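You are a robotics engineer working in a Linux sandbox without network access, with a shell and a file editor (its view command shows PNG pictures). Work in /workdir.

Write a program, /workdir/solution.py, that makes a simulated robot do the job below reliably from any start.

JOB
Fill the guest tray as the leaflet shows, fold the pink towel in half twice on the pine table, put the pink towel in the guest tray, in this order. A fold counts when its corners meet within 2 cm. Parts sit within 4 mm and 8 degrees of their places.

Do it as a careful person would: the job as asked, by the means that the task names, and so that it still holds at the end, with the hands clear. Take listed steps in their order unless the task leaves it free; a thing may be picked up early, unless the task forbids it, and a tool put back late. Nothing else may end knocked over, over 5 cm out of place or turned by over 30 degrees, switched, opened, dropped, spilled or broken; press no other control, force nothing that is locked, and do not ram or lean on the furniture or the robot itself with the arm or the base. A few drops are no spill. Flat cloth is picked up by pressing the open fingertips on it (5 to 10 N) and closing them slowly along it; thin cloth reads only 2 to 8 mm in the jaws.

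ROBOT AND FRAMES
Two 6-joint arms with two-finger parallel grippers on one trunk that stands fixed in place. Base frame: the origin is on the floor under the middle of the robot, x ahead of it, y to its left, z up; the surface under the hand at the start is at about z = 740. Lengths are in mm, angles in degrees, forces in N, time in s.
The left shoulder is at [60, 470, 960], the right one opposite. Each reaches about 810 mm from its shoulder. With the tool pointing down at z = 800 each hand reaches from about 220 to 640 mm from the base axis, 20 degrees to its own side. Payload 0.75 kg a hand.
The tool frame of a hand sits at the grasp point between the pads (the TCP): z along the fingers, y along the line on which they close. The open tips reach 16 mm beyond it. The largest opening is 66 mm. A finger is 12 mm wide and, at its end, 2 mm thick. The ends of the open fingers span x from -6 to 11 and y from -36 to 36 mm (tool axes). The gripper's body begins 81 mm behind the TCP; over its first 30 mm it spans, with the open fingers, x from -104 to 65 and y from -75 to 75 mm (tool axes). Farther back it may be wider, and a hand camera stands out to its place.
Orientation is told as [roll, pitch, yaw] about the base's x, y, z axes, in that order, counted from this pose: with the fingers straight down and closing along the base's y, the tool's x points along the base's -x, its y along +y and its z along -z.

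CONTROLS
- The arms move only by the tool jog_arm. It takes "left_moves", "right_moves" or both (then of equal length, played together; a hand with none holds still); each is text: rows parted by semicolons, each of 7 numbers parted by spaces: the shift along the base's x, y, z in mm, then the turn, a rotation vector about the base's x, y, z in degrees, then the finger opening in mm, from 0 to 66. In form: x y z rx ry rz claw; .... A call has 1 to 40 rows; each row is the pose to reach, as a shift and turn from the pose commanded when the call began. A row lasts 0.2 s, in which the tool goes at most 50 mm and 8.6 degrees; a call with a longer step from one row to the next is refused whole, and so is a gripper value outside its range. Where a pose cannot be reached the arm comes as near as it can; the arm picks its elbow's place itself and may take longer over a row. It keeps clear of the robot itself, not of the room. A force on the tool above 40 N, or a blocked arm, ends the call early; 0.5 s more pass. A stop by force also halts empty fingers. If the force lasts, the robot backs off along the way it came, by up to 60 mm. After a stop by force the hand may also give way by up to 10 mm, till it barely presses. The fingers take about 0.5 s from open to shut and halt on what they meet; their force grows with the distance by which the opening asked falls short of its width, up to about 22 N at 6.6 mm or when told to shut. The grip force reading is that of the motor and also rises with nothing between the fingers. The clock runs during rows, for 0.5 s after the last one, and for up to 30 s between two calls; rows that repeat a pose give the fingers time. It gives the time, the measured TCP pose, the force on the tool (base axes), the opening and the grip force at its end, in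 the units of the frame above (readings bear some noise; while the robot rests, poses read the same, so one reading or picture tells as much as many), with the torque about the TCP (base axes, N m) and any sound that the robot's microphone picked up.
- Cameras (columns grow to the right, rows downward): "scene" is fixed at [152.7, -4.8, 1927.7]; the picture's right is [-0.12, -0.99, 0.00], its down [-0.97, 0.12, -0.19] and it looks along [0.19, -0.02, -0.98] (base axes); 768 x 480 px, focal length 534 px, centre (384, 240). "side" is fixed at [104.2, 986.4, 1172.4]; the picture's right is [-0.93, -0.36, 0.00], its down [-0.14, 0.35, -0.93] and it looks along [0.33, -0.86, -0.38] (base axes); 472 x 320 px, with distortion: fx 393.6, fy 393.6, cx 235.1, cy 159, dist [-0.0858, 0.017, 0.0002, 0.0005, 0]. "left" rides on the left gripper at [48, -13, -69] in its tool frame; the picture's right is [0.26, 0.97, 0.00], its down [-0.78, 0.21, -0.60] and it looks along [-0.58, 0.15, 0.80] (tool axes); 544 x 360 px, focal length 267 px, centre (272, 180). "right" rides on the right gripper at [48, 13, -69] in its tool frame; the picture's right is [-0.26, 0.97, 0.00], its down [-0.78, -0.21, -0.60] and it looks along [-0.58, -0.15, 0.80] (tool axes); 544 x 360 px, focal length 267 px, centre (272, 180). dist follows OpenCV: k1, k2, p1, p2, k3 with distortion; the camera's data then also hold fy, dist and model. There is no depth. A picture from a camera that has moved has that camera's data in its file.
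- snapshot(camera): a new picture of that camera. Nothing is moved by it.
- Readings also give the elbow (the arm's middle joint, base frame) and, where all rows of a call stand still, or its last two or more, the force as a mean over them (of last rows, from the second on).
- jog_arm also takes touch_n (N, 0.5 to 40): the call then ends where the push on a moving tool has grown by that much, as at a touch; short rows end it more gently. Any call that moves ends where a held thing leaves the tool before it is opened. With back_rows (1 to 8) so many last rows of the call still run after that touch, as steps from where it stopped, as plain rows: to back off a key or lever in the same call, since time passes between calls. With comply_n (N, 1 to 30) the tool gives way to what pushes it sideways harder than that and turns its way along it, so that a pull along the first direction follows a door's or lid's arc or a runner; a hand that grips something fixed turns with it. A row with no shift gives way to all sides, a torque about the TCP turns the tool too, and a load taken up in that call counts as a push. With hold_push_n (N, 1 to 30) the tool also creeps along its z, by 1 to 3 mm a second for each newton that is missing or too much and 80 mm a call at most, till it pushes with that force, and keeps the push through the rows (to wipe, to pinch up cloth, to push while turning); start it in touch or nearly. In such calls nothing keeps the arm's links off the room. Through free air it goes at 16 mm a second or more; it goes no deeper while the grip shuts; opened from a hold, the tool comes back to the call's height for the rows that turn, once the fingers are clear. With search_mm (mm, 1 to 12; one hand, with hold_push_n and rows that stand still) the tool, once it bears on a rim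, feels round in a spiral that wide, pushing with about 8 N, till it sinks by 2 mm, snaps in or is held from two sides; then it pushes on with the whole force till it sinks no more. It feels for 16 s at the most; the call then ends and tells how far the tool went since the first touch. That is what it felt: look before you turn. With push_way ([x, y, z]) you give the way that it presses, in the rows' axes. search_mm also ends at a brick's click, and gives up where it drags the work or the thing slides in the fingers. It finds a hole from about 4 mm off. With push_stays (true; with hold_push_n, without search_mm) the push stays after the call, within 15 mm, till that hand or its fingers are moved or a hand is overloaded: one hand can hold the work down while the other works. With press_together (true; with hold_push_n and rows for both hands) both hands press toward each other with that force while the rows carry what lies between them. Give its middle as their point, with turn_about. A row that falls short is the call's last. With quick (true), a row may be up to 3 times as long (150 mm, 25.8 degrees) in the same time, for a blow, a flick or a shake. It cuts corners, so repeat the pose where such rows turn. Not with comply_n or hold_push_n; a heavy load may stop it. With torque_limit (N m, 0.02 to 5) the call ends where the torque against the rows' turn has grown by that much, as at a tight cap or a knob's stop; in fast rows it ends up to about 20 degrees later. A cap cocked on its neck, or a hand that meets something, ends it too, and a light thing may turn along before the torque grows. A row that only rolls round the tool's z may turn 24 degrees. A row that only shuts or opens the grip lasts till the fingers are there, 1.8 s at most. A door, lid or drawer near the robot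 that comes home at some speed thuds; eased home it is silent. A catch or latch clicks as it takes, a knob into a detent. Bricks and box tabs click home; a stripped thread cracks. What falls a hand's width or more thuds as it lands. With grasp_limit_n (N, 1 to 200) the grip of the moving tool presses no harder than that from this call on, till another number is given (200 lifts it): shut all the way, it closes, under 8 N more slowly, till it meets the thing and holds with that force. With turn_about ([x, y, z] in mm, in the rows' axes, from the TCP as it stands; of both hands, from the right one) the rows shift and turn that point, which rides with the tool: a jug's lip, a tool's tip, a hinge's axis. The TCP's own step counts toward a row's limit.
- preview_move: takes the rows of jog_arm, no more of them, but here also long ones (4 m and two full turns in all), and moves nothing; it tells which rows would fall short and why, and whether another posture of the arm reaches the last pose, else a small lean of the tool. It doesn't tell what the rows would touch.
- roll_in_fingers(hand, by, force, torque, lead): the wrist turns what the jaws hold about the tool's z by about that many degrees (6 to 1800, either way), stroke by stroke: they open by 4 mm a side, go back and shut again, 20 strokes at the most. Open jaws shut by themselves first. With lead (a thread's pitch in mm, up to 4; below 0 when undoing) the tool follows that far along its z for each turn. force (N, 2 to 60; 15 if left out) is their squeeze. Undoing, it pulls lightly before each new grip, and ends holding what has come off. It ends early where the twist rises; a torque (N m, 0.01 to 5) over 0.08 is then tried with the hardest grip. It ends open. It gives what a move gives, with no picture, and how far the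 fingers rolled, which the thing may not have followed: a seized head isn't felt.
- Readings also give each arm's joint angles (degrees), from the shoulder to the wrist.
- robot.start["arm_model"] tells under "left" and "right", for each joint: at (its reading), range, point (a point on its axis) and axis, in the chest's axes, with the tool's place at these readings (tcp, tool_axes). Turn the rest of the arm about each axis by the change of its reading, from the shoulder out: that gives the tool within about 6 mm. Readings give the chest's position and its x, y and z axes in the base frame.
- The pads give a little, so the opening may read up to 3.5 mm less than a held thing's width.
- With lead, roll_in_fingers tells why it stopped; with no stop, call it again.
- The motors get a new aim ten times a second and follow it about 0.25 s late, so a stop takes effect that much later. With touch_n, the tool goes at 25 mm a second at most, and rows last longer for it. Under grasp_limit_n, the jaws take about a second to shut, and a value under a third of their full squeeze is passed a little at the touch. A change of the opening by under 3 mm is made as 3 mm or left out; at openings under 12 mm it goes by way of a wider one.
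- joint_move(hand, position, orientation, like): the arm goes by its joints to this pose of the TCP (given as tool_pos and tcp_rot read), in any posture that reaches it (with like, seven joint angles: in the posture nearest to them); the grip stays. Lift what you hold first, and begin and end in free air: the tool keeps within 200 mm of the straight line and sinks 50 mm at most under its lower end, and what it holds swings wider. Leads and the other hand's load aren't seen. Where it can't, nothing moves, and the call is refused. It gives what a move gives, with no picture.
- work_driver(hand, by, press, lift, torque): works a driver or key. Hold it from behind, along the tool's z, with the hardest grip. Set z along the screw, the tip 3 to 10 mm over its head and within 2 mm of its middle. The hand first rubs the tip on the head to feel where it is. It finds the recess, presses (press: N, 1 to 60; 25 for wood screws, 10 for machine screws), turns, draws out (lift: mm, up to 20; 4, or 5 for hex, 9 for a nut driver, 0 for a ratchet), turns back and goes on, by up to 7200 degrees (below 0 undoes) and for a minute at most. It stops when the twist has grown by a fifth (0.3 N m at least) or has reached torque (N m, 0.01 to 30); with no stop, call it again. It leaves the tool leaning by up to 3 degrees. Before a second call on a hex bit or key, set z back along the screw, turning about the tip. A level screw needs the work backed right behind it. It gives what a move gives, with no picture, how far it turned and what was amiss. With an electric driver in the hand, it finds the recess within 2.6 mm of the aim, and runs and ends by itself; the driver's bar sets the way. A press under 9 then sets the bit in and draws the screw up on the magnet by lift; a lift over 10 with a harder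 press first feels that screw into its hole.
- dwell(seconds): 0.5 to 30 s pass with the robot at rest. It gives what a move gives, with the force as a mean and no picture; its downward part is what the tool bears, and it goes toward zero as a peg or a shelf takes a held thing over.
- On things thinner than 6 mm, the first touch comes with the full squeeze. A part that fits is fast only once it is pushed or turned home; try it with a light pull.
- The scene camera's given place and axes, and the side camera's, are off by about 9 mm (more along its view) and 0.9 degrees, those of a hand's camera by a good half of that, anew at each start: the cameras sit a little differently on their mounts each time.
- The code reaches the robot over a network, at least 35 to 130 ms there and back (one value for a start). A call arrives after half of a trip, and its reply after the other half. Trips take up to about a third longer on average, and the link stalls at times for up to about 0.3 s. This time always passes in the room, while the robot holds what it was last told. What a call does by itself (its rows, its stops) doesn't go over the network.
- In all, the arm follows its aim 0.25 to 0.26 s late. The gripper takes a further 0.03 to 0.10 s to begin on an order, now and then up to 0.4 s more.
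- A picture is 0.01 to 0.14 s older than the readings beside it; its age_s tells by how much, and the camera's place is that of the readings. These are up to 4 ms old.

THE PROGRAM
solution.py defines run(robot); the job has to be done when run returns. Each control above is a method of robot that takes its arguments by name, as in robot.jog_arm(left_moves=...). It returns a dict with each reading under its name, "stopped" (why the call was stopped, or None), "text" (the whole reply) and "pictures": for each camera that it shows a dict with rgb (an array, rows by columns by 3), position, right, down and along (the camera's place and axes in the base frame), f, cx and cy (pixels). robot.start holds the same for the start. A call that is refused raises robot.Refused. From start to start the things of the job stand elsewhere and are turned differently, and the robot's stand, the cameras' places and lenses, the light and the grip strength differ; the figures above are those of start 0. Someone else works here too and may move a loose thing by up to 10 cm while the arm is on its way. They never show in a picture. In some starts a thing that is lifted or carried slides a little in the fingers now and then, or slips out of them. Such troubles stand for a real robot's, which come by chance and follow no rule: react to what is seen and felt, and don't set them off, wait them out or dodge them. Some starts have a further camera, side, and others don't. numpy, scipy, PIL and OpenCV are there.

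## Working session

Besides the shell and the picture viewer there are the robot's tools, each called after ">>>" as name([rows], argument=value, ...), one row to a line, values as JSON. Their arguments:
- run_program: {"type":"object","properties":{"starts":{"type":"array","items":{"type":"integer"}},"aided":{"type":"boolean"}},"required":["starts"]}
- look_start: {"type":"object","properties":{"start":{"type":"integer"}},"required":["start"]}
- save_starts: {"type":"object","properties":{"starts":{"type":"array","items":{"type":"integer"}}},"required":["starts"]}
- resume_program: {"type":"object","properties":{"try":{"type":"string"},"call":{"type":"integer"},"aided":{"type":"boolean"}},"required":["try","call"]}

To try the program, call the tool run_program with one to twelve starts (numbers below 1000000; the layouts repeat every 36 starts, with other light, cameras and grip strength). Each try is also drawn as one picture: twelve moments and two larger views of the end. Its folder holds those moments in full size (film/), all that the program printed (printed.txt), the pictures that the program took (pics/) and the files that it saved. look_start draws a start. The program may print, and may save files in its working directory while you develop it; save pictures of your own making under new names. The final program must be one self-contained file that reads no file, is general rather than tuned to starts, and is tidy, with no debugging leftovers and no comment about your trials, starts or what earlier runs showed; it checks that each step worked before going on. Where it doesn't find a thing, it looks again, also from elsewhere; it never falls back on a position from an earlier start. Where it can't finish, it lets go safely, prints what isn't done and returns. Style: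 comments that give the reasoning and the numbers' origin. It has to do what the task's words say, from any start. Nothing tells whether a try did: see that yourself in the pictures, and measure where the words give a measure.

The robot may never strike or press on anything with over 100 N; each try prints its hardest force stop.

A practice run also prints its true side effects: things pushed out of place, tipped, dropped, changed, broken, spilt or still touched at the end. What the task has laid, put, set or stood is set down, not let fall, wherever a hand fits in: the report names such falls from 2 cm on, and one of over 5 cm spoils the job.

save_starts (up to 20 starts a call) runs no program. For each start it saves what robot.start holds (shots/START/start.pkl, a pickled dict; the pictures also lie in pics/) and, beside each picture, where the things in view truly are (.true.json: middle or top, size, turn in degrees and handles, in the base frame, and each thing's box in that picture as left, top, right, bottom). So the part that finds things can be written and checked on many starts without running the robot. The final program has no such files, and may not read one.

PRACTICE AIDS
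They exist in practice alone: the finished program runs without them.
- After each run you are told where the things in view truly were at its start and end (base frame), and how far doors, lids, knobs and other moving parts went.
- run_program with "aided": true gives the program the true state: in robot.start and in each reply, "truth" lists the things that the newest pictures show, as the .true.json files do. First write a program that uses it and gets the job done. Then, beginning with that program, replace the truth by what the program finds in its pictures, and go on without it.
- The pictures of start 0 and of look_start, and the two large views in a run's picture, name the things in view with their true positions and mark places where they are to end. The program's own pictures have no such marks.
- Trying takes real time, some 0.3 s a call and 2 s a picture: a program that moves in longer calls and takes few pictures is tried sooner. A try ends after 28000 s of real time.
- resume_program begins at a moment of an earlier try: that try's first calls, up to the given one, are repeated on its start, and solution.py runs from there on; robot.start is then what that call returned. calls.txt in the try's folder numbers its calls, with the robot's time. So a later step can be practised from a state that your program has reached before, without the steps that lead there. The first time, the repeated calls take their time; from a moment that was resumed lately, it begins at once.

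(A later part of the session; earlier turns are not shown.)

View /workdir/view/a.png

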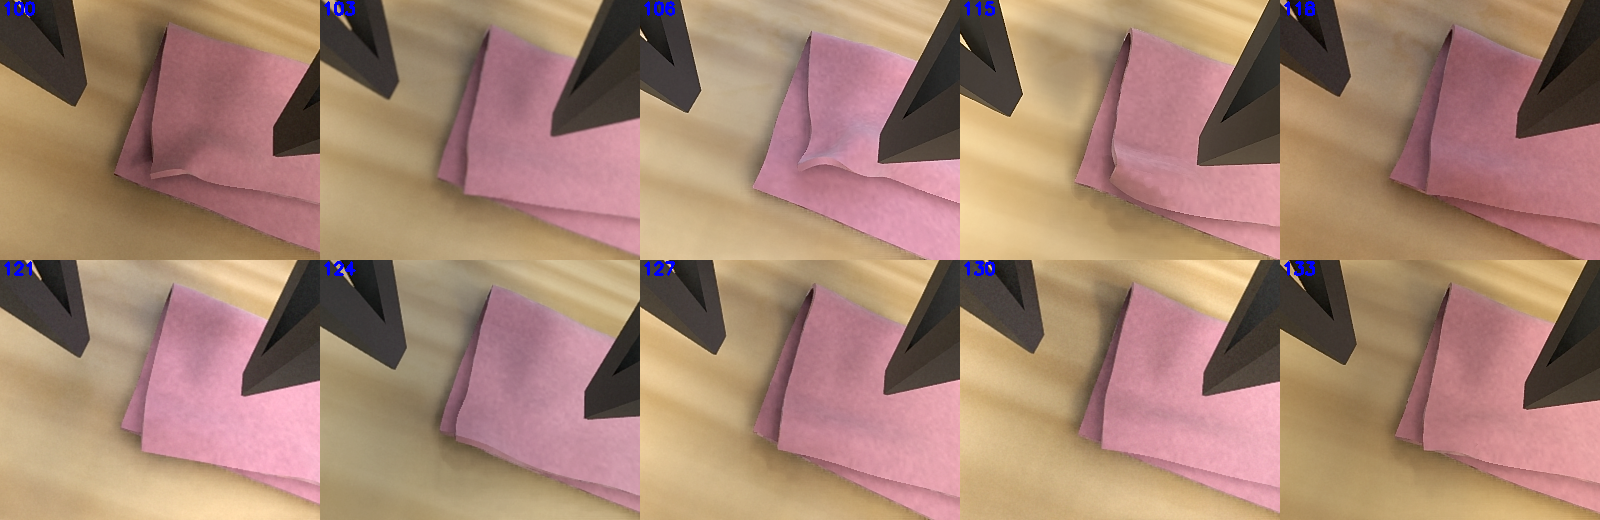

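```bash
cd /workdir; wc -l src/*.py dev/*.py | tail -50; cat src/70_towel.py
```

```text
    35 dev/sc7.py
    35 dev/show.py
     8 dev/sl.py
    16 dev/sp.py
    18 dev/st.py
     8 dev/stops.py
    23 dev/t1.py
    24 dev/t10.py
    10 dev/t11.py
    19 dev/t12.py
    15 dev/t13.py
    16 dev/t14.py
    11 dev/t15.py
    20 dev/t16.py
     9 dev/t17.py
     8 dev/t18.py
    23 dev/t19.py
    34 dev/t2.py
    14 dev/t20.py
    20 dev/t21.py
    10 dev/t22.py
     7 dev/t23.py
     7 dev/t24.py
    14 dev/t25.py
    17 dev/t26.py
    13 dev/t27.py
    14 dev/t28.py
    34 dev/t29.py
    12 dev/t3.py
    12 dev/t30.py
     7 dev/t31.py
    12 dev/t32.py
    12 dev/t33.py
     8 dev/t34.py
     8 dev/t4.py
    11 dev/t5.py
    11 dev/t6.py
    31 dev/t7.py
    10 dev/t8.py
    12 dev/t9.py
    17 dev/tc.py
    11 dev/tile.py
    22 dev/top.py
     8 dev/tr.py
     6 dev/trace.py
    28 dev/ts.py
    70 dev/tw.py
    68 dev/tw2.py
    76 dev/vis.py
  4832 total


# --------------------------------------------------------------------------
# Spreading, folding and stowing the towel
# --------------------------------------------------------------------------

TIPS = np.array([2.5, 0.0, TIP])         # the middle between the fingertips, in tool axes
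# The towel is strung out along this x, from where it hangs to where the left hand ends.
STRING_X, HANG_Y, STRING_END = 390.0, -10.0, 480.0
# How far inside a tip or an edge the inner finger pins the cloth. Less slips out.
STRIP_DEPTH, EDGE_DEPTH, TIP_DEPTH = 30.0, 38.0, 40.0
# How far along an edge from its corner one layer is held, and the strip and the
# packet. These are held near enough to their middle to hang straight.
BESIDE, ASIDE = 20.0, 55.0
# The pinch of the packet, told for one corner of the outer fingertip: how far inside the edge and how high it
# is, the opening, and the tool's lean, tilt and yaw. An edge clings to the tip that pushes it, and pushed along
# the table it would crumple. So the tip goes the way of a page being turned, toward the waiting inner finger.
PAGE_PUSH = [(depth, 1, OPEN, 24, 0, 8) for depth in (-20, -20, -20, -20, -20, -13, -6, 0, 5, 9, 9)]
# The lowest layer lies only on the very end of the tip. Tilting about the one corner puts the other 6 mm over it.
PAGE_TURN = [(11, 10, 60, 20, 0, 10), (14, 20, 55, 15, 0, 12), (19, 28, 50, 12, 3, 14), (25, 32, 45, 10, 10, 16),
             (29, 33, 42, 10, 18, 16), (31, 34, 40, 10, 26, 16), (32, 34, 38, 10, 35, 14), (32, 34, 35, 10, 35, 7),
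             (32, 34, 30, 10, 35, 0), (33, 34, 22, 10, 35, 0), *((34, 34, opening, 10, 35, 0) for opening in (14, 5, 0, 0))]
PAGE_BACK = [(*row, 10, 35, 0) for row in ((33, 35, 10), (30, 35, 22), (24, 33, 36), (15, 28, 48), (7, 24, 56))]
HANG_LEAN = 28


def tips(hand):
    return hand.place + hand.axes @ TIPS


def over(spot, axes, height, opening=0.0):
    """The pose with the fingertips round a spot, the lower one so high over the table."""
    lowest = (np.vstack([finger_section(side, opening, 0) for side in (-1, 1)]) @ axes[2]).min()
    return at_height(spot - axes @ TIPS, TABLE_Z + height - lowest), axes


def leant(axes, inward, lean):
    """These tool axes, with the fingers pointing so much more inward."""
    return rot_vec(lean * np.cross(inward, UP)) @ axes


def page_pose(edge, inward, row):
    """The pose for a row of the packet's pinch, at an edge that lies so."""
    depth, height, opening, lean, tilt, yaw = row
    axes = rot_z(yaw) @ leant(tool_axes(heading(inward) - 90, tilt, 180), inward, lean)
    corner = edge + depth * inward + 5 * np.cross(inward, UP) + (height + 0.7) * UP
    return corner - axes @ finger_section(1, opening, 0)[2], axes, opening


def page_held(edge, inward, further, higher, lean=HANG_LEAN):
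    """The pose that holds the packet's end so much further in and higher up than it was pinched."""
    depth, height, opening, _, tilt, yaw = PAGE_TURN[-1]
    return page_pose(edge, inward, (depth + further, height + higher, opening, lean, tilt, yaw))


class Stance:
    """Where a hand holds cloth, with the jaws closing along `inward`. The fingers
    point that way by one of the `leans`, the first if possible. With flip = -1
    the cloth has been turned over, so that the fingers have changed sides."""

    def __init__(self, spot, inward, leans, flip=1, opening=0.0, height=0.0):
        self.spot, self.inward, self.leans, self.flip = spot, inward, leans, flip
        self.opening, self.height = opening, height

    def axes(self, way, tilt, lean):
        return leant(tool_axes(heading(self.inward) + 90 * way * self.flip, tilt), self.inward, lean)


class Folder:
    """The towel begins as a heap, in which no corner can be told. But the lowest
    point of a hanging cloth is a corner, and the lowest point when it hangs by
    a corner is the opposite one. From those two it is spread, then folded."""

    def __init__(self, table):
        self.table, self.rig, self.world = table, table.rig, table.world
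        self.folds = 0                       # 3 once it has been laid in the tray
        self.centre = None                   # of the towel, as last seen lying
        self.rounds = self.mishaps = 0       # the latter counts failed rounds in a row

    @property
    def home(self):
        """Where the near right corner is to lie: within both hands' reach, and clear of the tray."""
        return np.array([320.0, max(-8, self.table.tray.corners()[:, 1].max() + 80), TABLE_Z])

    # ---- holding cloth

    def strain(self, hand, pose, opening, heights):
        """How hard a pose is on the wrist; infinite if it is out of reach or something is in the way."""
        # The robot keeps its hands off its own platform, which ends at x = 250.
        if not (hand.can_reach(*pose) and hand.can_reach(*raised(pose, 40))) or (pose[0] - 60 * pose[1][:, 2])[0] < 256:
            return np.inf
        if self.table.clearance(gripper_points(hand, opening), raised(pose, 1), heights) < 0:
            return np.inf
        q = hand.joints(*pose) - hand.zero
        return 0.03 * abs(q[5]) + 0.5 * np.maximum([abs(q[5]) - 145, 50 - q[2], 25 - q[4], abs(q[3]) - 80], 0).sum()

    def choose(self, hand, *stances):
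        """The cheapest tool axes for one hold through these stances, and their cost. A tilt
        about the closing line gains reach; it is the same in all, or the cloth would be wrung."""
        heights, best = self.table.heights(heap=0), (np.inf, None)
        for tilt, way in sorted(itertools.product(range(-44, 45, 4), (1, -1)), key=lambda pair: abs(pair[0])):
            cost, chosen = abs(tilt), []
            for stance in stances:
                if cost < best[0]:
                    options = [(abs(lean - stance.leans[0]), stance.axes(way, tilt, lean)) for lean in stance.leans]
                    more, axes = min(((more + self.strain(hand, over(stance.spot, axes, stance.height, stance.opening),
                                                          stance.opening, heights), axes) for more, axes in options),
                                     key=lambda pair: pair[0])
                    cost, chosen = cost + more, chosen + [axes]
            if cost < best[0]:
                best = (cost, chosen)
        return best

    def plan(self, hand, *stances):
        cost, chosen = self.choose(hand, *stances)
        if cost == np.inf:
            raise Failed("the towel lies out of the %s hand's reach" % hand.name)
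        log('  plan',hand.name,'cost %.0f'%cost,[(round(np.degrees(np.arcsin(a[:,2]@s.inward))),np.int32(hand.joints(*over(s.spot,a,0))).tolist()) for a,s in zip(chosen,stances)])
        return chosen

    def pinch(self, holds, depth, opening, force=7.0):
        """The inner finger pins the cloth so deep inside an edge, while the outer one
        sweeps over the table and lifts the edge against it. Each hand's hold is
        the edge, the way inward, and the tool's axes."""
        rig = self.rig
        rows = {hand: [(*over(edge + (depth - abs(axes[:, 1] @ inward) * width / 2) * inward, axes, 1, width), width)
                       for width in np.linspace(opening, 0, 9)] for hand, (edge, inward, axes) in holds.items()}
        self.table.travel({hand: (*raised(poses[0], 45), poses[0][2]) for hand, poses in rows.items()}, 20)
        for hand, poses in rows.items():
            rig.approach(hand, raised(poses[0], 3))
        # Five rows give the push time to find the table, whose height is known to 3 mm.
        rig.play({hand: poses[:1] * 4 + poses + poses[-1:] for hand, poses in rows.items()}, False,
                 hold_push_n=force, push_way=[0, 0, -1])
        rig.expect({})
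        if any(hand.opening for hand in rows):
            rig.grip({hand: 0 for hand in rows}, 3)
        log('  closed',[(h.width,round((tips(h)-e)@u),round(tips(h)[2]-740)) for h,(e,u,s) in holds.items()])
        for hand in rows:
            rig.jump(hand, *raised(hand.pose(), 30))
        self.check(*rows)

    def check(self, *hands):
        """One layer reads 2.2 mm or more in the jaws."""
        if self.rig.stopped:
            raise Failed(self.rig.stopped)
        for hand in hands:
            if hand.width < 1.0:
                raise Failed("the %s hand has lost the towel" % hand.name)

    def haul(self, paths, step=28.0):
        self.rig.move(paths, step, free=False)
        self.check(*paths)
        self.rig.expect({hand: path[-1] for hand, path in paths.items()})

    def release(self, outward):
        """The pinch in reverse: the inner finger stays, and the cloth unrolls after the outer one."""
        self.rig.play({hand: [(at_height(hand.place + way * opening / 2, hand.place[2] + abs(hand.axes[2, 1]) * opening / 2),
                               hand.axes, opening) for opening in (11, 22, 33, 44)] for hand, way in outward.items()}, False)
        # On its way out, the inner finger brushes down a flap that has stayed upright.
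        self.rig.move({hand: [(hand.place + 22 * way + 2 * UP, hand.axes), (hand.place + 30 * way + 60 * UP, hand.axes)]
                       for hand, way in outward.items()}, 15, free=False)

    def inspect(self, goals):
        """Measure each hand's corner from close by, with the wrist as it will be at work."""
        self.table.travel({hand: (*self.table.look_pose(hand, corner.place + 30 * corner.inward, axes, 190), OPEN)
                           for hand, (corner, axes) in goals.items()}, 20)
        for hand, (corner, _) in goals.items():
            view = self.world.look(hand.name)
            was=corner.place
            corner.fit(view, 20)
            n=corner.fit(view, 8)
            log('  inspect',hand.name,n,corner.place-was,cerr(corner))
            if n < (1 if self.mishaps else 2):
                raise Failed("a corner of the towel is not where it was")

    # ---- spreading

    def take_tip(self, hand, shape, ways):
        """Pinch the outline's farthest point in the first of these ways that the hand
        can reach. Returns whether there was one."""
        for way in ways:
            tip, inward = shape.tip(toward(way))
            cost, chosen = self.choose(hand, Stance(tip + 10 * inward, inward, (5, 10, 15, 20), opening=56))
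            if cost < np.inf:
                log('  take',hand.name,tip,heading(inward),'cost %.0f'%cost)
                self.pinch({hand: (tip, inward, chosen[0])}, TIP_DEPTH, 56)
                return True
        return False

    def take_ridge(self, hand, shape):
        """Press both fingers on the cloth, well inside its outline, and shut them evenly.
        A sweep from the edge would drag the tray along. Returns whether a place was in reach."""
        inside = CELL * ndimage.distance_transform_edt(self.table.towel & (self.table.heights(heap=0, margin=20) < TABLE_Z + BOARD_Z))
        for least, turn in itertools.product((0.9, 0.5), 50 * self.rounds + np.arange(0, 180, 45)):
            spots = GROUND[inside > least * inside.max()]
            for spot in spots[np.argsort(np.linalg.norm(spots - hand.shoulder, axis=1))[:1]]:
                cost, chosen = self.choose(hand, Stance(spot, toward(turn), (0,), opening=OPEN, height=BOARD_Z + 2))
                if cost < np.inf:
                    log('  ridge',spot,turn)
                    pose = over(spot, chosen[0], HEAP_HEIGHT, OPEN)
                    self.table.travel({hand: (*pose, OPEN)}, 20)
                    # The push finds the cloth at 16 mm/s or more, which takes up to 20 rows.
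                    self.rig.play({hand: [(*pose, opening) for opening in [OPEN] * 21 + [*np.linspace(OPEN, 0, 12)]]}, False,
                                  hold_push_n=8, push_way=[0, 0, -1])
                    self.rig.jump(hand, *raised(hand.pose(), 30))
                    self.check(hand)
                    return True
        return False

    def fetch(self, shape):
        """What lies on the tray, or out of the left hand's reach, the right one brings to the middle of the table."""
        right = self.rig.right
        if not (not self.on_tray(shape) and self.take_tip(right, shape, range(90, 450, 45))
                or self.take_ridge(right, shape) or self.take_tip(right, shape, range(90, 450, 45))):
            raise Failed("the towel lies out of reach")
        # It is lifted clear of the bottles before it goes sideways.
        self.haul({right: [raised(right.pose(), 200), over(right.place, tool_axes(right.bearing(right.place), 25), 480)]})
        self.put_down(right, np.array([STRING_X, 110, TABLE_Z]))

    def on_tray(self, shape):
        inside = (shape.outline - self.table.tray.place) @ self.table.tray.pose()[1]
        return (np.abs(inside[:, :2]) < TRAY_HALF - 20).all(1).any()

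    def put_down(self, hand, spot):
        axes = tool_axes(hand.bearing(spot), 30)
        self.rig.move({hand: [over(spot, axes, height) for height in (max(tips(hand)[2] - TABLE_Z, 50), 50)]}, 28, free=False)
        self.rig.grip({hand: 40}, 2)
        self.rig.move({hand: [raised(hand.pose(), 70)]}, 20)

    def string_out(self):
        """Let the towel hang from the left hand, and lay it down as a rope along y."""
        left = self.rig.left
        top, end = np.array([STRING_X, HANG_Y, TABLE_Z + DIAGONAL + 35]), np.array([STRING_X, STRING_END, TABLE_Z + 25])
        hanging, upright = tool_axes(left.bearing(top), 20), tool_axes(0)
        self.haul({left: [raised(left.pose(), 150), (top, hanging)]}, 35)
        self.rig.robot.dwell(seconds=1)
        self.haul({left: [(top - 25 * UP, hanging), (top + 330 * LEFT - 400 * UP, upright), (end, upright)]})

    def take_diagonal(self, shape):
        """Get two opposite corners into the hands. Returns how much cloth is between them."""
        left, right = self.rig.hands
        # After a failed round it lies along y. Taken by its ends again, it would keep the same tangle.
        first = 180 + (35, -20, 0, 20, -35)[self.rounds % 5] if self.rounds else 125
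        if self.on_tray(shape) or not self.take_tip(left, shape, first + np.arange(0, 360, 30)):
            self.fetch(shape)
< truncated lines 297-337 >
...s two triangles, one partly on the other. Returns
        the upper one's apex, and the hand whose corner shares a short edge with that."""
        rig, (left, right) = self.rig, self.rig.hands
        axes = {left: tool_axes(0, 5), right: tool_axes(0, 20)}
        for slack in (90, 200):
            # Slack and a shake let both triangles drop; taut, they would stay rolled up.
            self.haul_pair(axes, (420, 250, span - 110), (410, 380 + slack / 3, span - slack))
            self.swing_pair(axes, *((410 + x, 380 + slack / 3 + z, span - slack) for x, z in ([(60, -40)] * 2 + [(-50, 30)] * 2) * 2 + [(0, 0)]))
            self.lay_out(axes, span - 10, (515, 80), (530, 35))
            shape = Shape(self.world.look("scene"))
            apexes = {hand: shape.tip(toward(180 - 35 * hand.side))[0] for hand in rig.hands}
            show(self.table,'triangle')
            for hand in shape.uppermost(apexes):
                edges = np.array([at_height(tips(other), TABLE_Z) - apexes[hand] for other in (self.partner(hand), hand)])
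                apex = Corner(apexes[hand], unit(edges), LAYER)
                ok=shape.has(apex,20)
                log('  apex',hand.name,np.int32(np.linalg.norm(edges, axis=1)),ok,round(apex.gap),cerr(apex))
                if ok and (np.abs(np.linalg.norm(edges, axis=1) - [LENGTH - 45, WIDTH - 50]) < [60, 100]).all():
                    return apex, hand
        raise Failed("the towel has not opened")

    def partner(self, hand):
        return self.rig.right if hand is self.rig.left else self.rig.left

    def spread(self, shape):
        """Get a long edge into the hands, and lay the towel out by it."""
        apex, taker = self.lay_triangles(self.take_diagonal(shape))
        keeper = self.partner(taker)
        edge, inward = apex.beside(0, BESIDE + 2)
        end = Stance(self.home + [200, LENGTH / 2 + taker.side * (LENGTH / 2 - 21), 0], level([-1, -taker.side, 0]), (6, 12, 0), -1, height=25)
        taking, laying = self.plan(taker, Stance(edge + 10 * inward, inward, (4, 8, 12), opening=56), end)
        self.haul({taker: [over(tips(taker), taker.axes, 12)]})
        self.release({taker: taker.side * LEFT})
        self.pinch({taker: (edge, inward, taking)}, TIP_DEPTH, 56)
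        self.lay_out({taker: laying, keeper: keeper.axes}, LENGTH - 60, (510, 70), (520, 25))
        self.release({taker: -end.inward, keeper: keeper.side * LEFT})

    # ---- folding

    def home_corners(self):
        """The two near corners as they are meant to lie."""
        return {self.rig.right: Corner(self.home, [LEFT, AHEAD], LAYER),
                self.rig.left: Corner(self.home + LENGTH * LEFT, [AHEAD, -LEFT], LAYER)}

    @staticmethod
    def near_edge(hand, corner):
        """Where a hand holds the near edge beside its corner, and the way into the cloth there."""
        return corner.beside(0 if hand.side < 0 else 1, BESIDE)

    def landing(self, hand, corner):
        """Where a hand lets go of a corner, so that it falls on this one."""
        edge, inward = self.near_edge(hand, corner)
        return Stance(edge + 31 * inward - 10 * LEFT, inward, (-15, -10), height=16)

    def first_stances(self, hand, corner):
        edge, inward = self.near_edge(hand, corner)
        return Stance(edge + 14 * inward, inward, (5, 9), opening=48), self.landing(hand, self.home_corners()[hand])

    def first_fold(self, held):
        """Pick the towel up by the corners of a long edge, lay half of it down, and bring
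        those corners back onto the other two. That makes a strip along y."""
        rig = self.rig
        plans = {hand: self.plan(hand, *self.first_stances(hand, corner)) for hand, corner in held.items()}
        seen = {hand: corner.place for hand, corner in held.items()}
        self.inspect({hand: (corner, plans[hand][0]) for hand, corner in held.items()})
        self.pinch({hand: (*self.near_edge(hand, corner), plans[hand][0]) for hand, corner in held.items()}, EDGE_DEPTH, 48)
        axes, span = {hand: plans[hand][1] for hand in rig.hands}, norm(tips(rig.left) - tips(rig.right)) - 10
        for _ in range(3):
            self.lay_out(axes, span, (495, 100))
            shape, lower = Shape(self.world.look("scene")), self.home_corners()
            ok=[shape.has(corner, 45) or shape.hides(corner) for corner in lower.values()]
            show(self.table,'half %s %s'%(ok,[(c.place,round(c.gap),cerr(c)) for c in lower.values()]))
            if all(ok) and self.long_edge(lower):
                break
        else:
            raise Failed("the towel does not hang flat")
        for hand in rig.hands:    # the scene camera errs here as it did at the corners now held
            lower[hand].place = lower[hand].place + held[hand].place - seen[hand]
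        # The hands stop short, where the lower corners still show, since those may have been dragged.
        self.haul({hand: [over(self.landing(hand, corner).spot + short * AHEAD, axes[hand], height)
                          for short, height in ((90, 92), (60, 66), (35, 38))] for hand, corner in lower.items()}, 20)
        for hand, corner in lower.items():
            was=corner.place
            n=corner.fit(self.world.look(hand.name), 16, (44, 80) if hand is rig.left else (80, 44))
            log('  hover',hand.name,n,corner.place-was,cerr(corner))
        ends = {hand: self.landing(hand, corner) for hand, corner in lower.items()}
        self.haul({hand: [over(end.spot, axes[hand], end.height + more) for more in (10, 0)] for hand, end in ends.items()}, 12)
        log('  landed',[(np.round(h.place-over(e.spot,axes[h],e.height)[0],1).tolist(),h.width) for h,e in ends.items()]); show(self.table,'landed')
        self.release({hand: -end.inward for hand, end in ends.items()})

    def turn_over(self, hand, goal):
        """Swing the held end of the strip through an arch, a little lower than half the strip is long."""
        start, path = tips(hand), []
        for t in np.linspace(0, 1, 15)[1:]:
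            done = (1 - np.cos(np.pi * t)) / 4 + t / 2
            path.append(over(start + done * (goal[0] + goal[1] @ TIPS - start), hand.between(hand.pose(), goal, done)[1],
                             150 * np.sin(np.pi * t) + 20 + 16 * t))
        self.rig.play({hand: path}, False)
        self.check(hand)

    def second_fold(self, corners):
        """The left end goes onto the right one. Only the left hand reaches both."""
        left = self.rig.left

        def stances():
            (edge, inward), (target, back) = corners[3].beside(0, ASIDE), corners[0].beside(1, ASIDE - 4)
            return (Stance(edge + 10 * inward, inward, (14,), opening=44),
                    Stance(target + 19 * back, back, (15, 10, 5, 0, -5, -10), -1, height=18))

        taking, laying = self.plan(left, *stances())
        self.inspect({left: (corners[0], laying)})
        self.inspect({left: (corners[3], taking)})
        source, target = stances()
        taking, laying = self.plan(left, source, target)
        self.pinch({left: (*corners[3].beside(0, ASIDE), taking)}, STRIP_DEPTH, 44, 5)
        show(self.table,'pinched')
        self.turn_over(left, over(target.spot, laying, 0))
        self.haul({left: [over(target.spot, laying, 18)]}, 8)
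        log('  landed',left.place-over(target.spot,laying,18)[0],left.width)
        self.release({left: -target.inward})

    # ---- stowing

    @staticmethod
    def open_end(corner):
        """Where the packet is taken, and the way into it. The lowest layer's edge mostly lies 8 mm inside the outline."""
        edge, inward = corner.beside(1, ASIDE)
        return edge + 8 * inward, inward

    def take_packet(self, corner):
        """Get all four layers of the open end between the right hand's fingers, and let the packet hang."""
        rig, right = self.rig, self.rig.right
        self.inspect({right: (corner, page_pose(*self.open_end(corner), (0, 0, OPEN, 20, 0, 0))[1])})
        self.table.follow(self.world.look("scene"), self.table.tray)
        edge, inward = self.open_end(corner)
        push, heights = [page_pose(edge, inward, row) for row in PAGE_PUSH], self.table.heights(heap=0)
        if any(self.strain(right, pose[:2], pose[2], heights) == np.inf for pose in (push[0], page_pose(edge, inward, PAGE_TURN[1]))):
            raise Failed("the folded towel lies out of the right hand's reach")
        self.table.travel({right: (*raised(push[0], 45), OPEN)}, 20)
        rig.approach(right, raised(push[0], 3))
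        # The tip has to meet the lowest layer, 6 mm thick, so it is pressed on the table.
        rig.play({right: push}, False, hold_push_n=3, push_way=[0, 0, -1])
        edge = edge + (right.place[2] - push[-1][0][2] + 1) * UP
        log('  pushed rim %.0f dz %.1f'%(rim(edge,inward),edge[2]-740))
        rig.play({right: [page_pose(edge, inward, row) for row in PAGE_TURN]}, False)
        stage(self,'closed')
        self.check(right)
        self.haul({right: [page_held(edge, inward, 25, 56, 14)]}, 20)
        stage(self,'lifted','right')
        if missed():
            self.haul({right: [page_held(edge, inward, 0, 0, 10)]}, 12)
            self.turn_down(edge, inward)
            raise Failed("a layer of the towel has slipped out")
        self.haul({right: [page_held(edge, inward, 100, 228)]}, 22)

    def turn_down(self, edge, inward):
        """Let the held end fall back after the outer finger, and draw the hand off."""
        right = self.rig.right
        self.rig.play({right: [page_pose(edge, inward, row) for row in PAGE_BACK]}, False)
        self.rig.move({right: [(right.place - back * inward + up * UP, right.axes) for back, up in ((18, 6), (30, 60))]}, 12, free=False)

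    def lay_packet(self, edge, inward):
        """Lay the hanging packet down briskly, fold first, so that its open end comes to lie at this edge."""
        right = self.rig.right
        self.haul({right: [page_held(edge, inward, 165, 223)]}, 22)
        self.rig.robot.dwell(seconds=1)
        stage(self,'hang')
        self.rig.play({right: [page_held(edge, inward, *row) for row in ((120, 163), (75, 118), (45, 83), (25, 58))]}, False, quick=True)
        log('  quick',right.width)
        self.haul({right: [page_held(edge, inward, 5, 20, 16), page_held(edge, inward, 0, 0, 10)]}, 20)
        stage(self,'laid')
        self.turn_down(edge, inward)

    def stow(self, corner):
        """Take the packet by its open end, which locks the corners together, and lay it along the bay."""
        self.take_packet(corner)
        place, axes = self.table.tray.pose()
        # The end falls 8 mm beyond its aim.
        self.lay_packet(place + axes @ (TOWEL_BAY[0] + [8 - LENGTH / 4, WIDTH / 4 + 2 - ASIDE, 1]), level(axes[:, 0]))
        endlook(self,place + axes @ (TOWEL_BAY[0] + [- LENGTH / 4, WIDTH / 4, 12]),level(axes[:, 0]))

    # ---- judging, and the next step

    @staticmethod
    def long_edge(corners):
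        one, other = corners.values()
        return bool(one and other) and abs(norm(one.place - other.place) - LENGTH) < 28

    @staticmethod
    def measures(shape, corners, length, width):
        """Whether the towel lies as a rectangle of this size along y and x, with all four corners."""
        if None in corners:
            return False
        sides = [norm(corners[k].place - corners[k - 1].place) for k in range(4)]
        log('  sides',np.int32(sides),'area %.2f'%(shape.area/length/width))
        return (max(abs(sides[0] - length), abs(sides[2] - length) - 15, abs(sides[1] - width), abs(sides[3] - width)) < 22
                and 0.93 < shape.area / (length * width) < 1.2)

    def is_stowed(self, shape):
        inside = (shape.outline - self.table.tray.place) @ self.table.tray.pose()[1] - TOWEL_BAY[0]
        return (np.abs(inside[:, :2]) < TOWEL_BAY[1] + 12).all() and 0.9 < shape.area / (LENGTH * WIDTH / 4) < 1.4

    def step(self, shape):
        """Do what comes next for the towel as it lies."""
        left, right = self.rig.hands
        corners = shape.corners(LAYER * 2 ** min(self.folds, 2))
        show(self.table,'STEP folds %d area %.2f %s'%(self.folds,shape.area/LENGTH/WIDTH,[c and round(c.gap) for c in corners]))
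        if self.mishaps > 2:                 # as it lies, it is no use trying again
            corners = [None] * 4
        if self.folds == 2 and self.measures(shape, corners, LENGTH / 2 + 8, WIDTH / 2 + 8):
            checkpoint('fold2_%d'%self.rounds,self)
            self.stow(corners[0])
            self.folds = 3
            return
        if self.folds == 1 and self.measures(shape, corners, LENGTH, WIDTH / 2 + 4):
            checkpoint('fold1_%d'%self.rounds,self)
            self.second_fold(corners)
            self.folds = 2
            return
        self.folds = 0
        near = {right: corners[0], left: corners[3]}
        if (shape.area > 0.7 * LENGTH * WIDTH and self.long_edge(near)
                and all(self.choose(hand, *self.first_stances(hand, corner))[0] < np.inf for hand, corner in near.items())):
            checkpoint('flat_%d'%self.rounds,self)
            self.first_fold(near)
            self.folds = 1
            return
        self.spread(shape)

    def recover(self):
        """After a mishap: lay down what is still held."""
        for hand in self.rig.hands:
            if hand.opening == 0 and hand.width < 1.0:
                self.rig.grip({hand: 40})
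                self.rig.move({hand: [raised(hand.pose(), 50)]}, 20)
        holding = [hand for hand in self.rig.hands if hand.opening == 0]
        for hand in holding:
            high = tips(hand)[2] > TABLE_Z + 70
            if high:
                self.put_down(hand, np.array([STRING_X + 30, 150 + 130 * hand.side, TABLE_Z]))
            else:
                self.rig.move({hand: [over(tips(hand), hand.axes, 8)]}, 10, free=False)
                self.release({hand: level(self.centre - tips(hand)) * -1})

    def find(self):
        """The towel's shape as the scene camera shows it, or else a hand's."""
        view = self.table.overview()
        self.table.follow(view, self.table.tray)
        for view in itertools.chain([view], self.table.tour()):
            with contextlib.suppress(Failed):
                return Shape(view)
        raise Failed("the towel is not to be seen")

    def work(self):
        trouble = "it does not come to lie as it should"
        for self.rounds in range(30):
            shape = self.find()
            self.centre = shape.outline.mean(0)
            if self.folds == 3 and self.is_stowed(shape):
                return
            try:
                self.step(shape)
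                self.mishaps = 0
            except Failed as failure:
                trouble, self.mishaps = str(failure), (self.mishaps + 1) % 4
                log('FAILED',trouble)
                with contextlib.suppress(Failed):
                    self.recover()
        raise Failed("the towel is not %s: %s" % ("folded" if self.folds < 2 else "in the tray", trouble))
```

```bash
cd /workdir; cat src/60_cloth.py src/80_run.py
```

```text
# --------------------------------------------------------------------------
# The towel in pictures
# --------------------------------------------------------------------------

LENGTH, WIDTH, LAYER = 432.0, 272.0, 6.0     # of the towel, measured lying flat
DIAGONAL = np.hypot(LENGTH, WIDTH)
AHEAD, LEFT = np.eye(3)[:2]


def level(v):
    return unit(np.asarray(v) * [1, 1, 0])


class Corner:
    """A corner of cloth that lies so thick, and the ways that its two edges run."""

    def __init__(self, place, edges, thickness):
        self.place, self.edges, self.thickness = place, np.array(edges), thickness

    @property
    def inward(self):
        return unit(self.edges.sum(0))

    def beside(self, edge, distance):
        """The point so far along one of its edges, and the way into the cloth there."""
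        along, other = self.edges[edge], self.edges[1 - edge]
        return self.place + distance * along, unit(other - along * (along @ other))

    def edge_offsets(self, view, points, outward, reach):
        """How far outside each point the pink ends, and whether that is clear to see."""
        line = np.arange(-reach - 6, reach + 6.1, 0.5)
        # An edge shows its foot to an eye outside it, and else its top.
        height = 1 if (view.pose()[0] - self.place) @ outward > 0 else self.thickness
        uv = view.project(points[:, None] + line[:, None] * outward + height * UP)
        pink = sample(view.likeness("pink"), uv)
        # The thin shadow along an edge is as dark as the robot, but not as wide.
        thin = 5 if view.hand else 2
        robot = grown(~grown(~grown(view.likeness("robot"), 1), thin), thin)
        bare = (1 - pink) * (sample(np.float32(robot), uv) < 0.5)
        pink, bare = (ndimage.uniform_filter1d(v * view.within(uv, 0), 10) for v in (pink, bare))
        fall = pink[:, :-10] * bare[:, 10:]
        weight = np.maximum(fall - 0.7 * fall.max(1, keepdims=True), 1e-9)
        return weight @ line[5:-5] / weight.sum(1), fall.max(1) > 0.4

    def fit(self, view, reach, lengths=(90, 90)):
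        """Fit a line to so much of each edge, and move to where they cross. A curled
        tip is thus taken as if it lay flat. Returns how many edges were found."""
        lines, count = [], 0
        for edge, other, length in zip(self.edges, self.edges[::-1], lengths):
            outward = unit(edge * (edge @ other) - other)
            along = np.arange(10, length + 1, 2.0)
            offsets, found = self.edge_offsets(view, self.place + along[:, None] * edge, outward, reach)
            terms, line = np.stack([np.ones(len(along)), along], 1), np.zeros(2)
            if found.sum() >= 8:
                line[0] = np.median(offsets[found])
                for noise in (6, 4, 2, 1.5, 1.5):
                    weights = found / (1 + ((offsets - terms @ line) / noise) ** 2)
                    # A short piece tells little of the slope, so that is drawn toward the old one.
                    line = np.linalg.solve(terms.T @ (weights[:, None] * terms) + np.diag([0, 400]), terms.T @ (weights * offsets))
                good = (found & (np.abs(offsets - terms @ line) < 2.5)).sum() >= max(8, 0.6 * found.sum())
                line, count = line * good, count + good
            lines.append((self.place + line[0] * outward, unit(edge + line[1] * outward)))
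        (a, u), (b, v) = lines
        self.place, self.edges = a + u * np.cross(b - a, v)[2] / np.cross(u, v)[2], np.array([u, v])
        return count


class Shape:
    """The towel's outline in a picture of the scene camera, as points on the table."""

    def __init__(self, view):
        self.view = view
        pink = np.uint8(cv2.resize(view.likeness("pink"), None, fx=3, fy=3) > 0.5)
        pink = cv2.morphologyEx(pink, cv2.MORPH_OPEN, np.ones((7, 7)))
        outlines = [view.hit((contour[:, 0] - 1) / 3, TABLE_Z + LAYER / 2) * [1, 1, 0] + TABLE_Z * UP
                    for contour in cv2.findContours(pink, cv2.RETR_EXTERNAL, cv2.CHAIN_APPROX_NONE)[0]]
        areas = [cv2.contourArea(np.float32(points[:, :2])) * (150 < points[:, 0].mean() < 950) for points in outlines]
        if max(areas, default=0) < 4000:
            raise Failed("the towel is not to be seen")
        self.outline, self.area = outlines[np.argmax(areas)], max(areas)

    def tip(self, way):
        """The outline's farthest point in a direction, and the way into the cloth from there."""
        reach = self.outline @ way
        k = reach.argmax()
        points = np.roll(self.outline, -k, axis=0)
        beyond = np.nonzero(np.linalg.norm(points - points[0], axis=1) > 45)[0]
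        chord = level(points[beyond[0]] - points[beyond[-1]])
        inward = np.cross(UP, chord)
        inward *= -np.sign(inward @ way)
        near = np.vstack([points[:beyond[0]], points[beyond[-1]:]])
        depth = near @ inward
        return near[depth < depth.min() + 3].mean(0), inward

    def seam(self, start, way):
        """How plainly the edge of one layer on another runs on from here, about that way."""
        shade, plainest = np.log(self.view.planes[1]), 0.0
        for turn in range(-20, 21, 2):
            line = start + 1.5 * LAYER * UP + np.arange(16, 86, 2)[:, None, None] * (rot_z(turn) @ way)
            profile = np.median(sample(shade, self.view.project(line + np.arange(-12, 13)[:, None] * (rot_z(turn + 90) @ way))), axis=0)
            plainest = max(plainest, np.abs(profile[4:-4] - (profile[:-8] + profile[8:]) / 2).max())
        return plainest

    def uppermost(self, apexes):
        """Of two overlapping triangles, the upper one's edge runs on from the notch
        between their apexes. Returns the keys of those that may be on top."""
        ends = np.array(list(apexes.values()))
        i, j = sorted(np.linalg.norm(self.outline - end, axis=1).argmin() for end in ends)
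        arc = self.outline[i:j + 1] if j - i < len(self.outline) / 2 else np.vstack([self.outline[j:], self.outline[:i]])
        depths = np.abs(np.cross(arc - ends[0], unit(ends[1] - ends[0]))[:, 2])
        if not 100 < norm(ends[1] - ends[0]) < 300 or depths.max() < 10:
            return list(apexes)
        notch = arc[depths.argmax()]
        log('  seams',[round(1000*self.seam(notch, unit(notch - a))) for a in apexes.values()])
        return [max(apexes, key=lambda key: self.seam(notch, unit(notch - apexes[key])))]

    def has(self, corner, reach=30):
        """Fit a corner that is known to within `reach`, and tell whether the cloth fills it."""
        corner.fit(self.view, reach)
        fitted = corner.fit(self.view, 12) == 2 and abs(corner.edges[0] @ corner.edges[1]) < 0.4
        # Blur and curl round a corner off by up to 10 mm; a dog-ear takes more.
        corner.gap = np.linalg.norm(self.outline - corner.place, axis=1).min()
        return fitted and np.linalg.norm(self.outline - corner.place, axis=1).min() < 13

    def hides(self, corner):
        """Whether an arm is in the way of seeing this corner."""
        around = corner.place + np.array([15 * toward(angle) for angle in range(0, 360, 30)])
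        return sample(self.view.likeness("robot"), self.view.project(around)).mean() > 0.25

    def corners(self, thickness):
        """The corners of the rectangle round it, each fitted to its own edges: near right,
        far right, far left and near left. One that the cloth does not fill is None."""
        box = cv2.boxPoints(cv2.minAreaRect(np.float32(self.outline[:, :2])))
        box = np.array([at_height(p, TABLE_Z) for p in sorted(box, key=lambda p: heading(p - box.mean(0)))])
        corners = [Corner(box[k], [unit(box[j] - box[k]) for j in (k - 1, (k + 1) % 4)], thickness) for k in range(4)]
        return [corner if self.has(corner) else None for corner in corners]


# --------------------------------------------------------------------------
# The job
# --------------------------------------------------------------------------

def run(robot):
    table = Table(robot)
    filler, folder = Filler(table), Folder(table)
    nothing = "the tray is not filled, and the towel is neither folded nor in the tray"
    # The last step only looks, unless the towel has disturbed a part.
    for step, worker, undone in ((table.survey, filler, nothing), (filler.fill, filler, nothing),
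                                 (folder.work, folder, "the towel does not lie folded in the tray"),
                                 (filler.fill, filler, "a part has left its place in the tray")):
        try:
            step()
        except Failed as failure:
            with contextlib.suppress(Failed):
                worker.recover()
                table.park()
            print("Not done: %s (%s)." % (undone, failure))
            return
    print("Done: the tray is filled, and the folded towel lies in it.")
```

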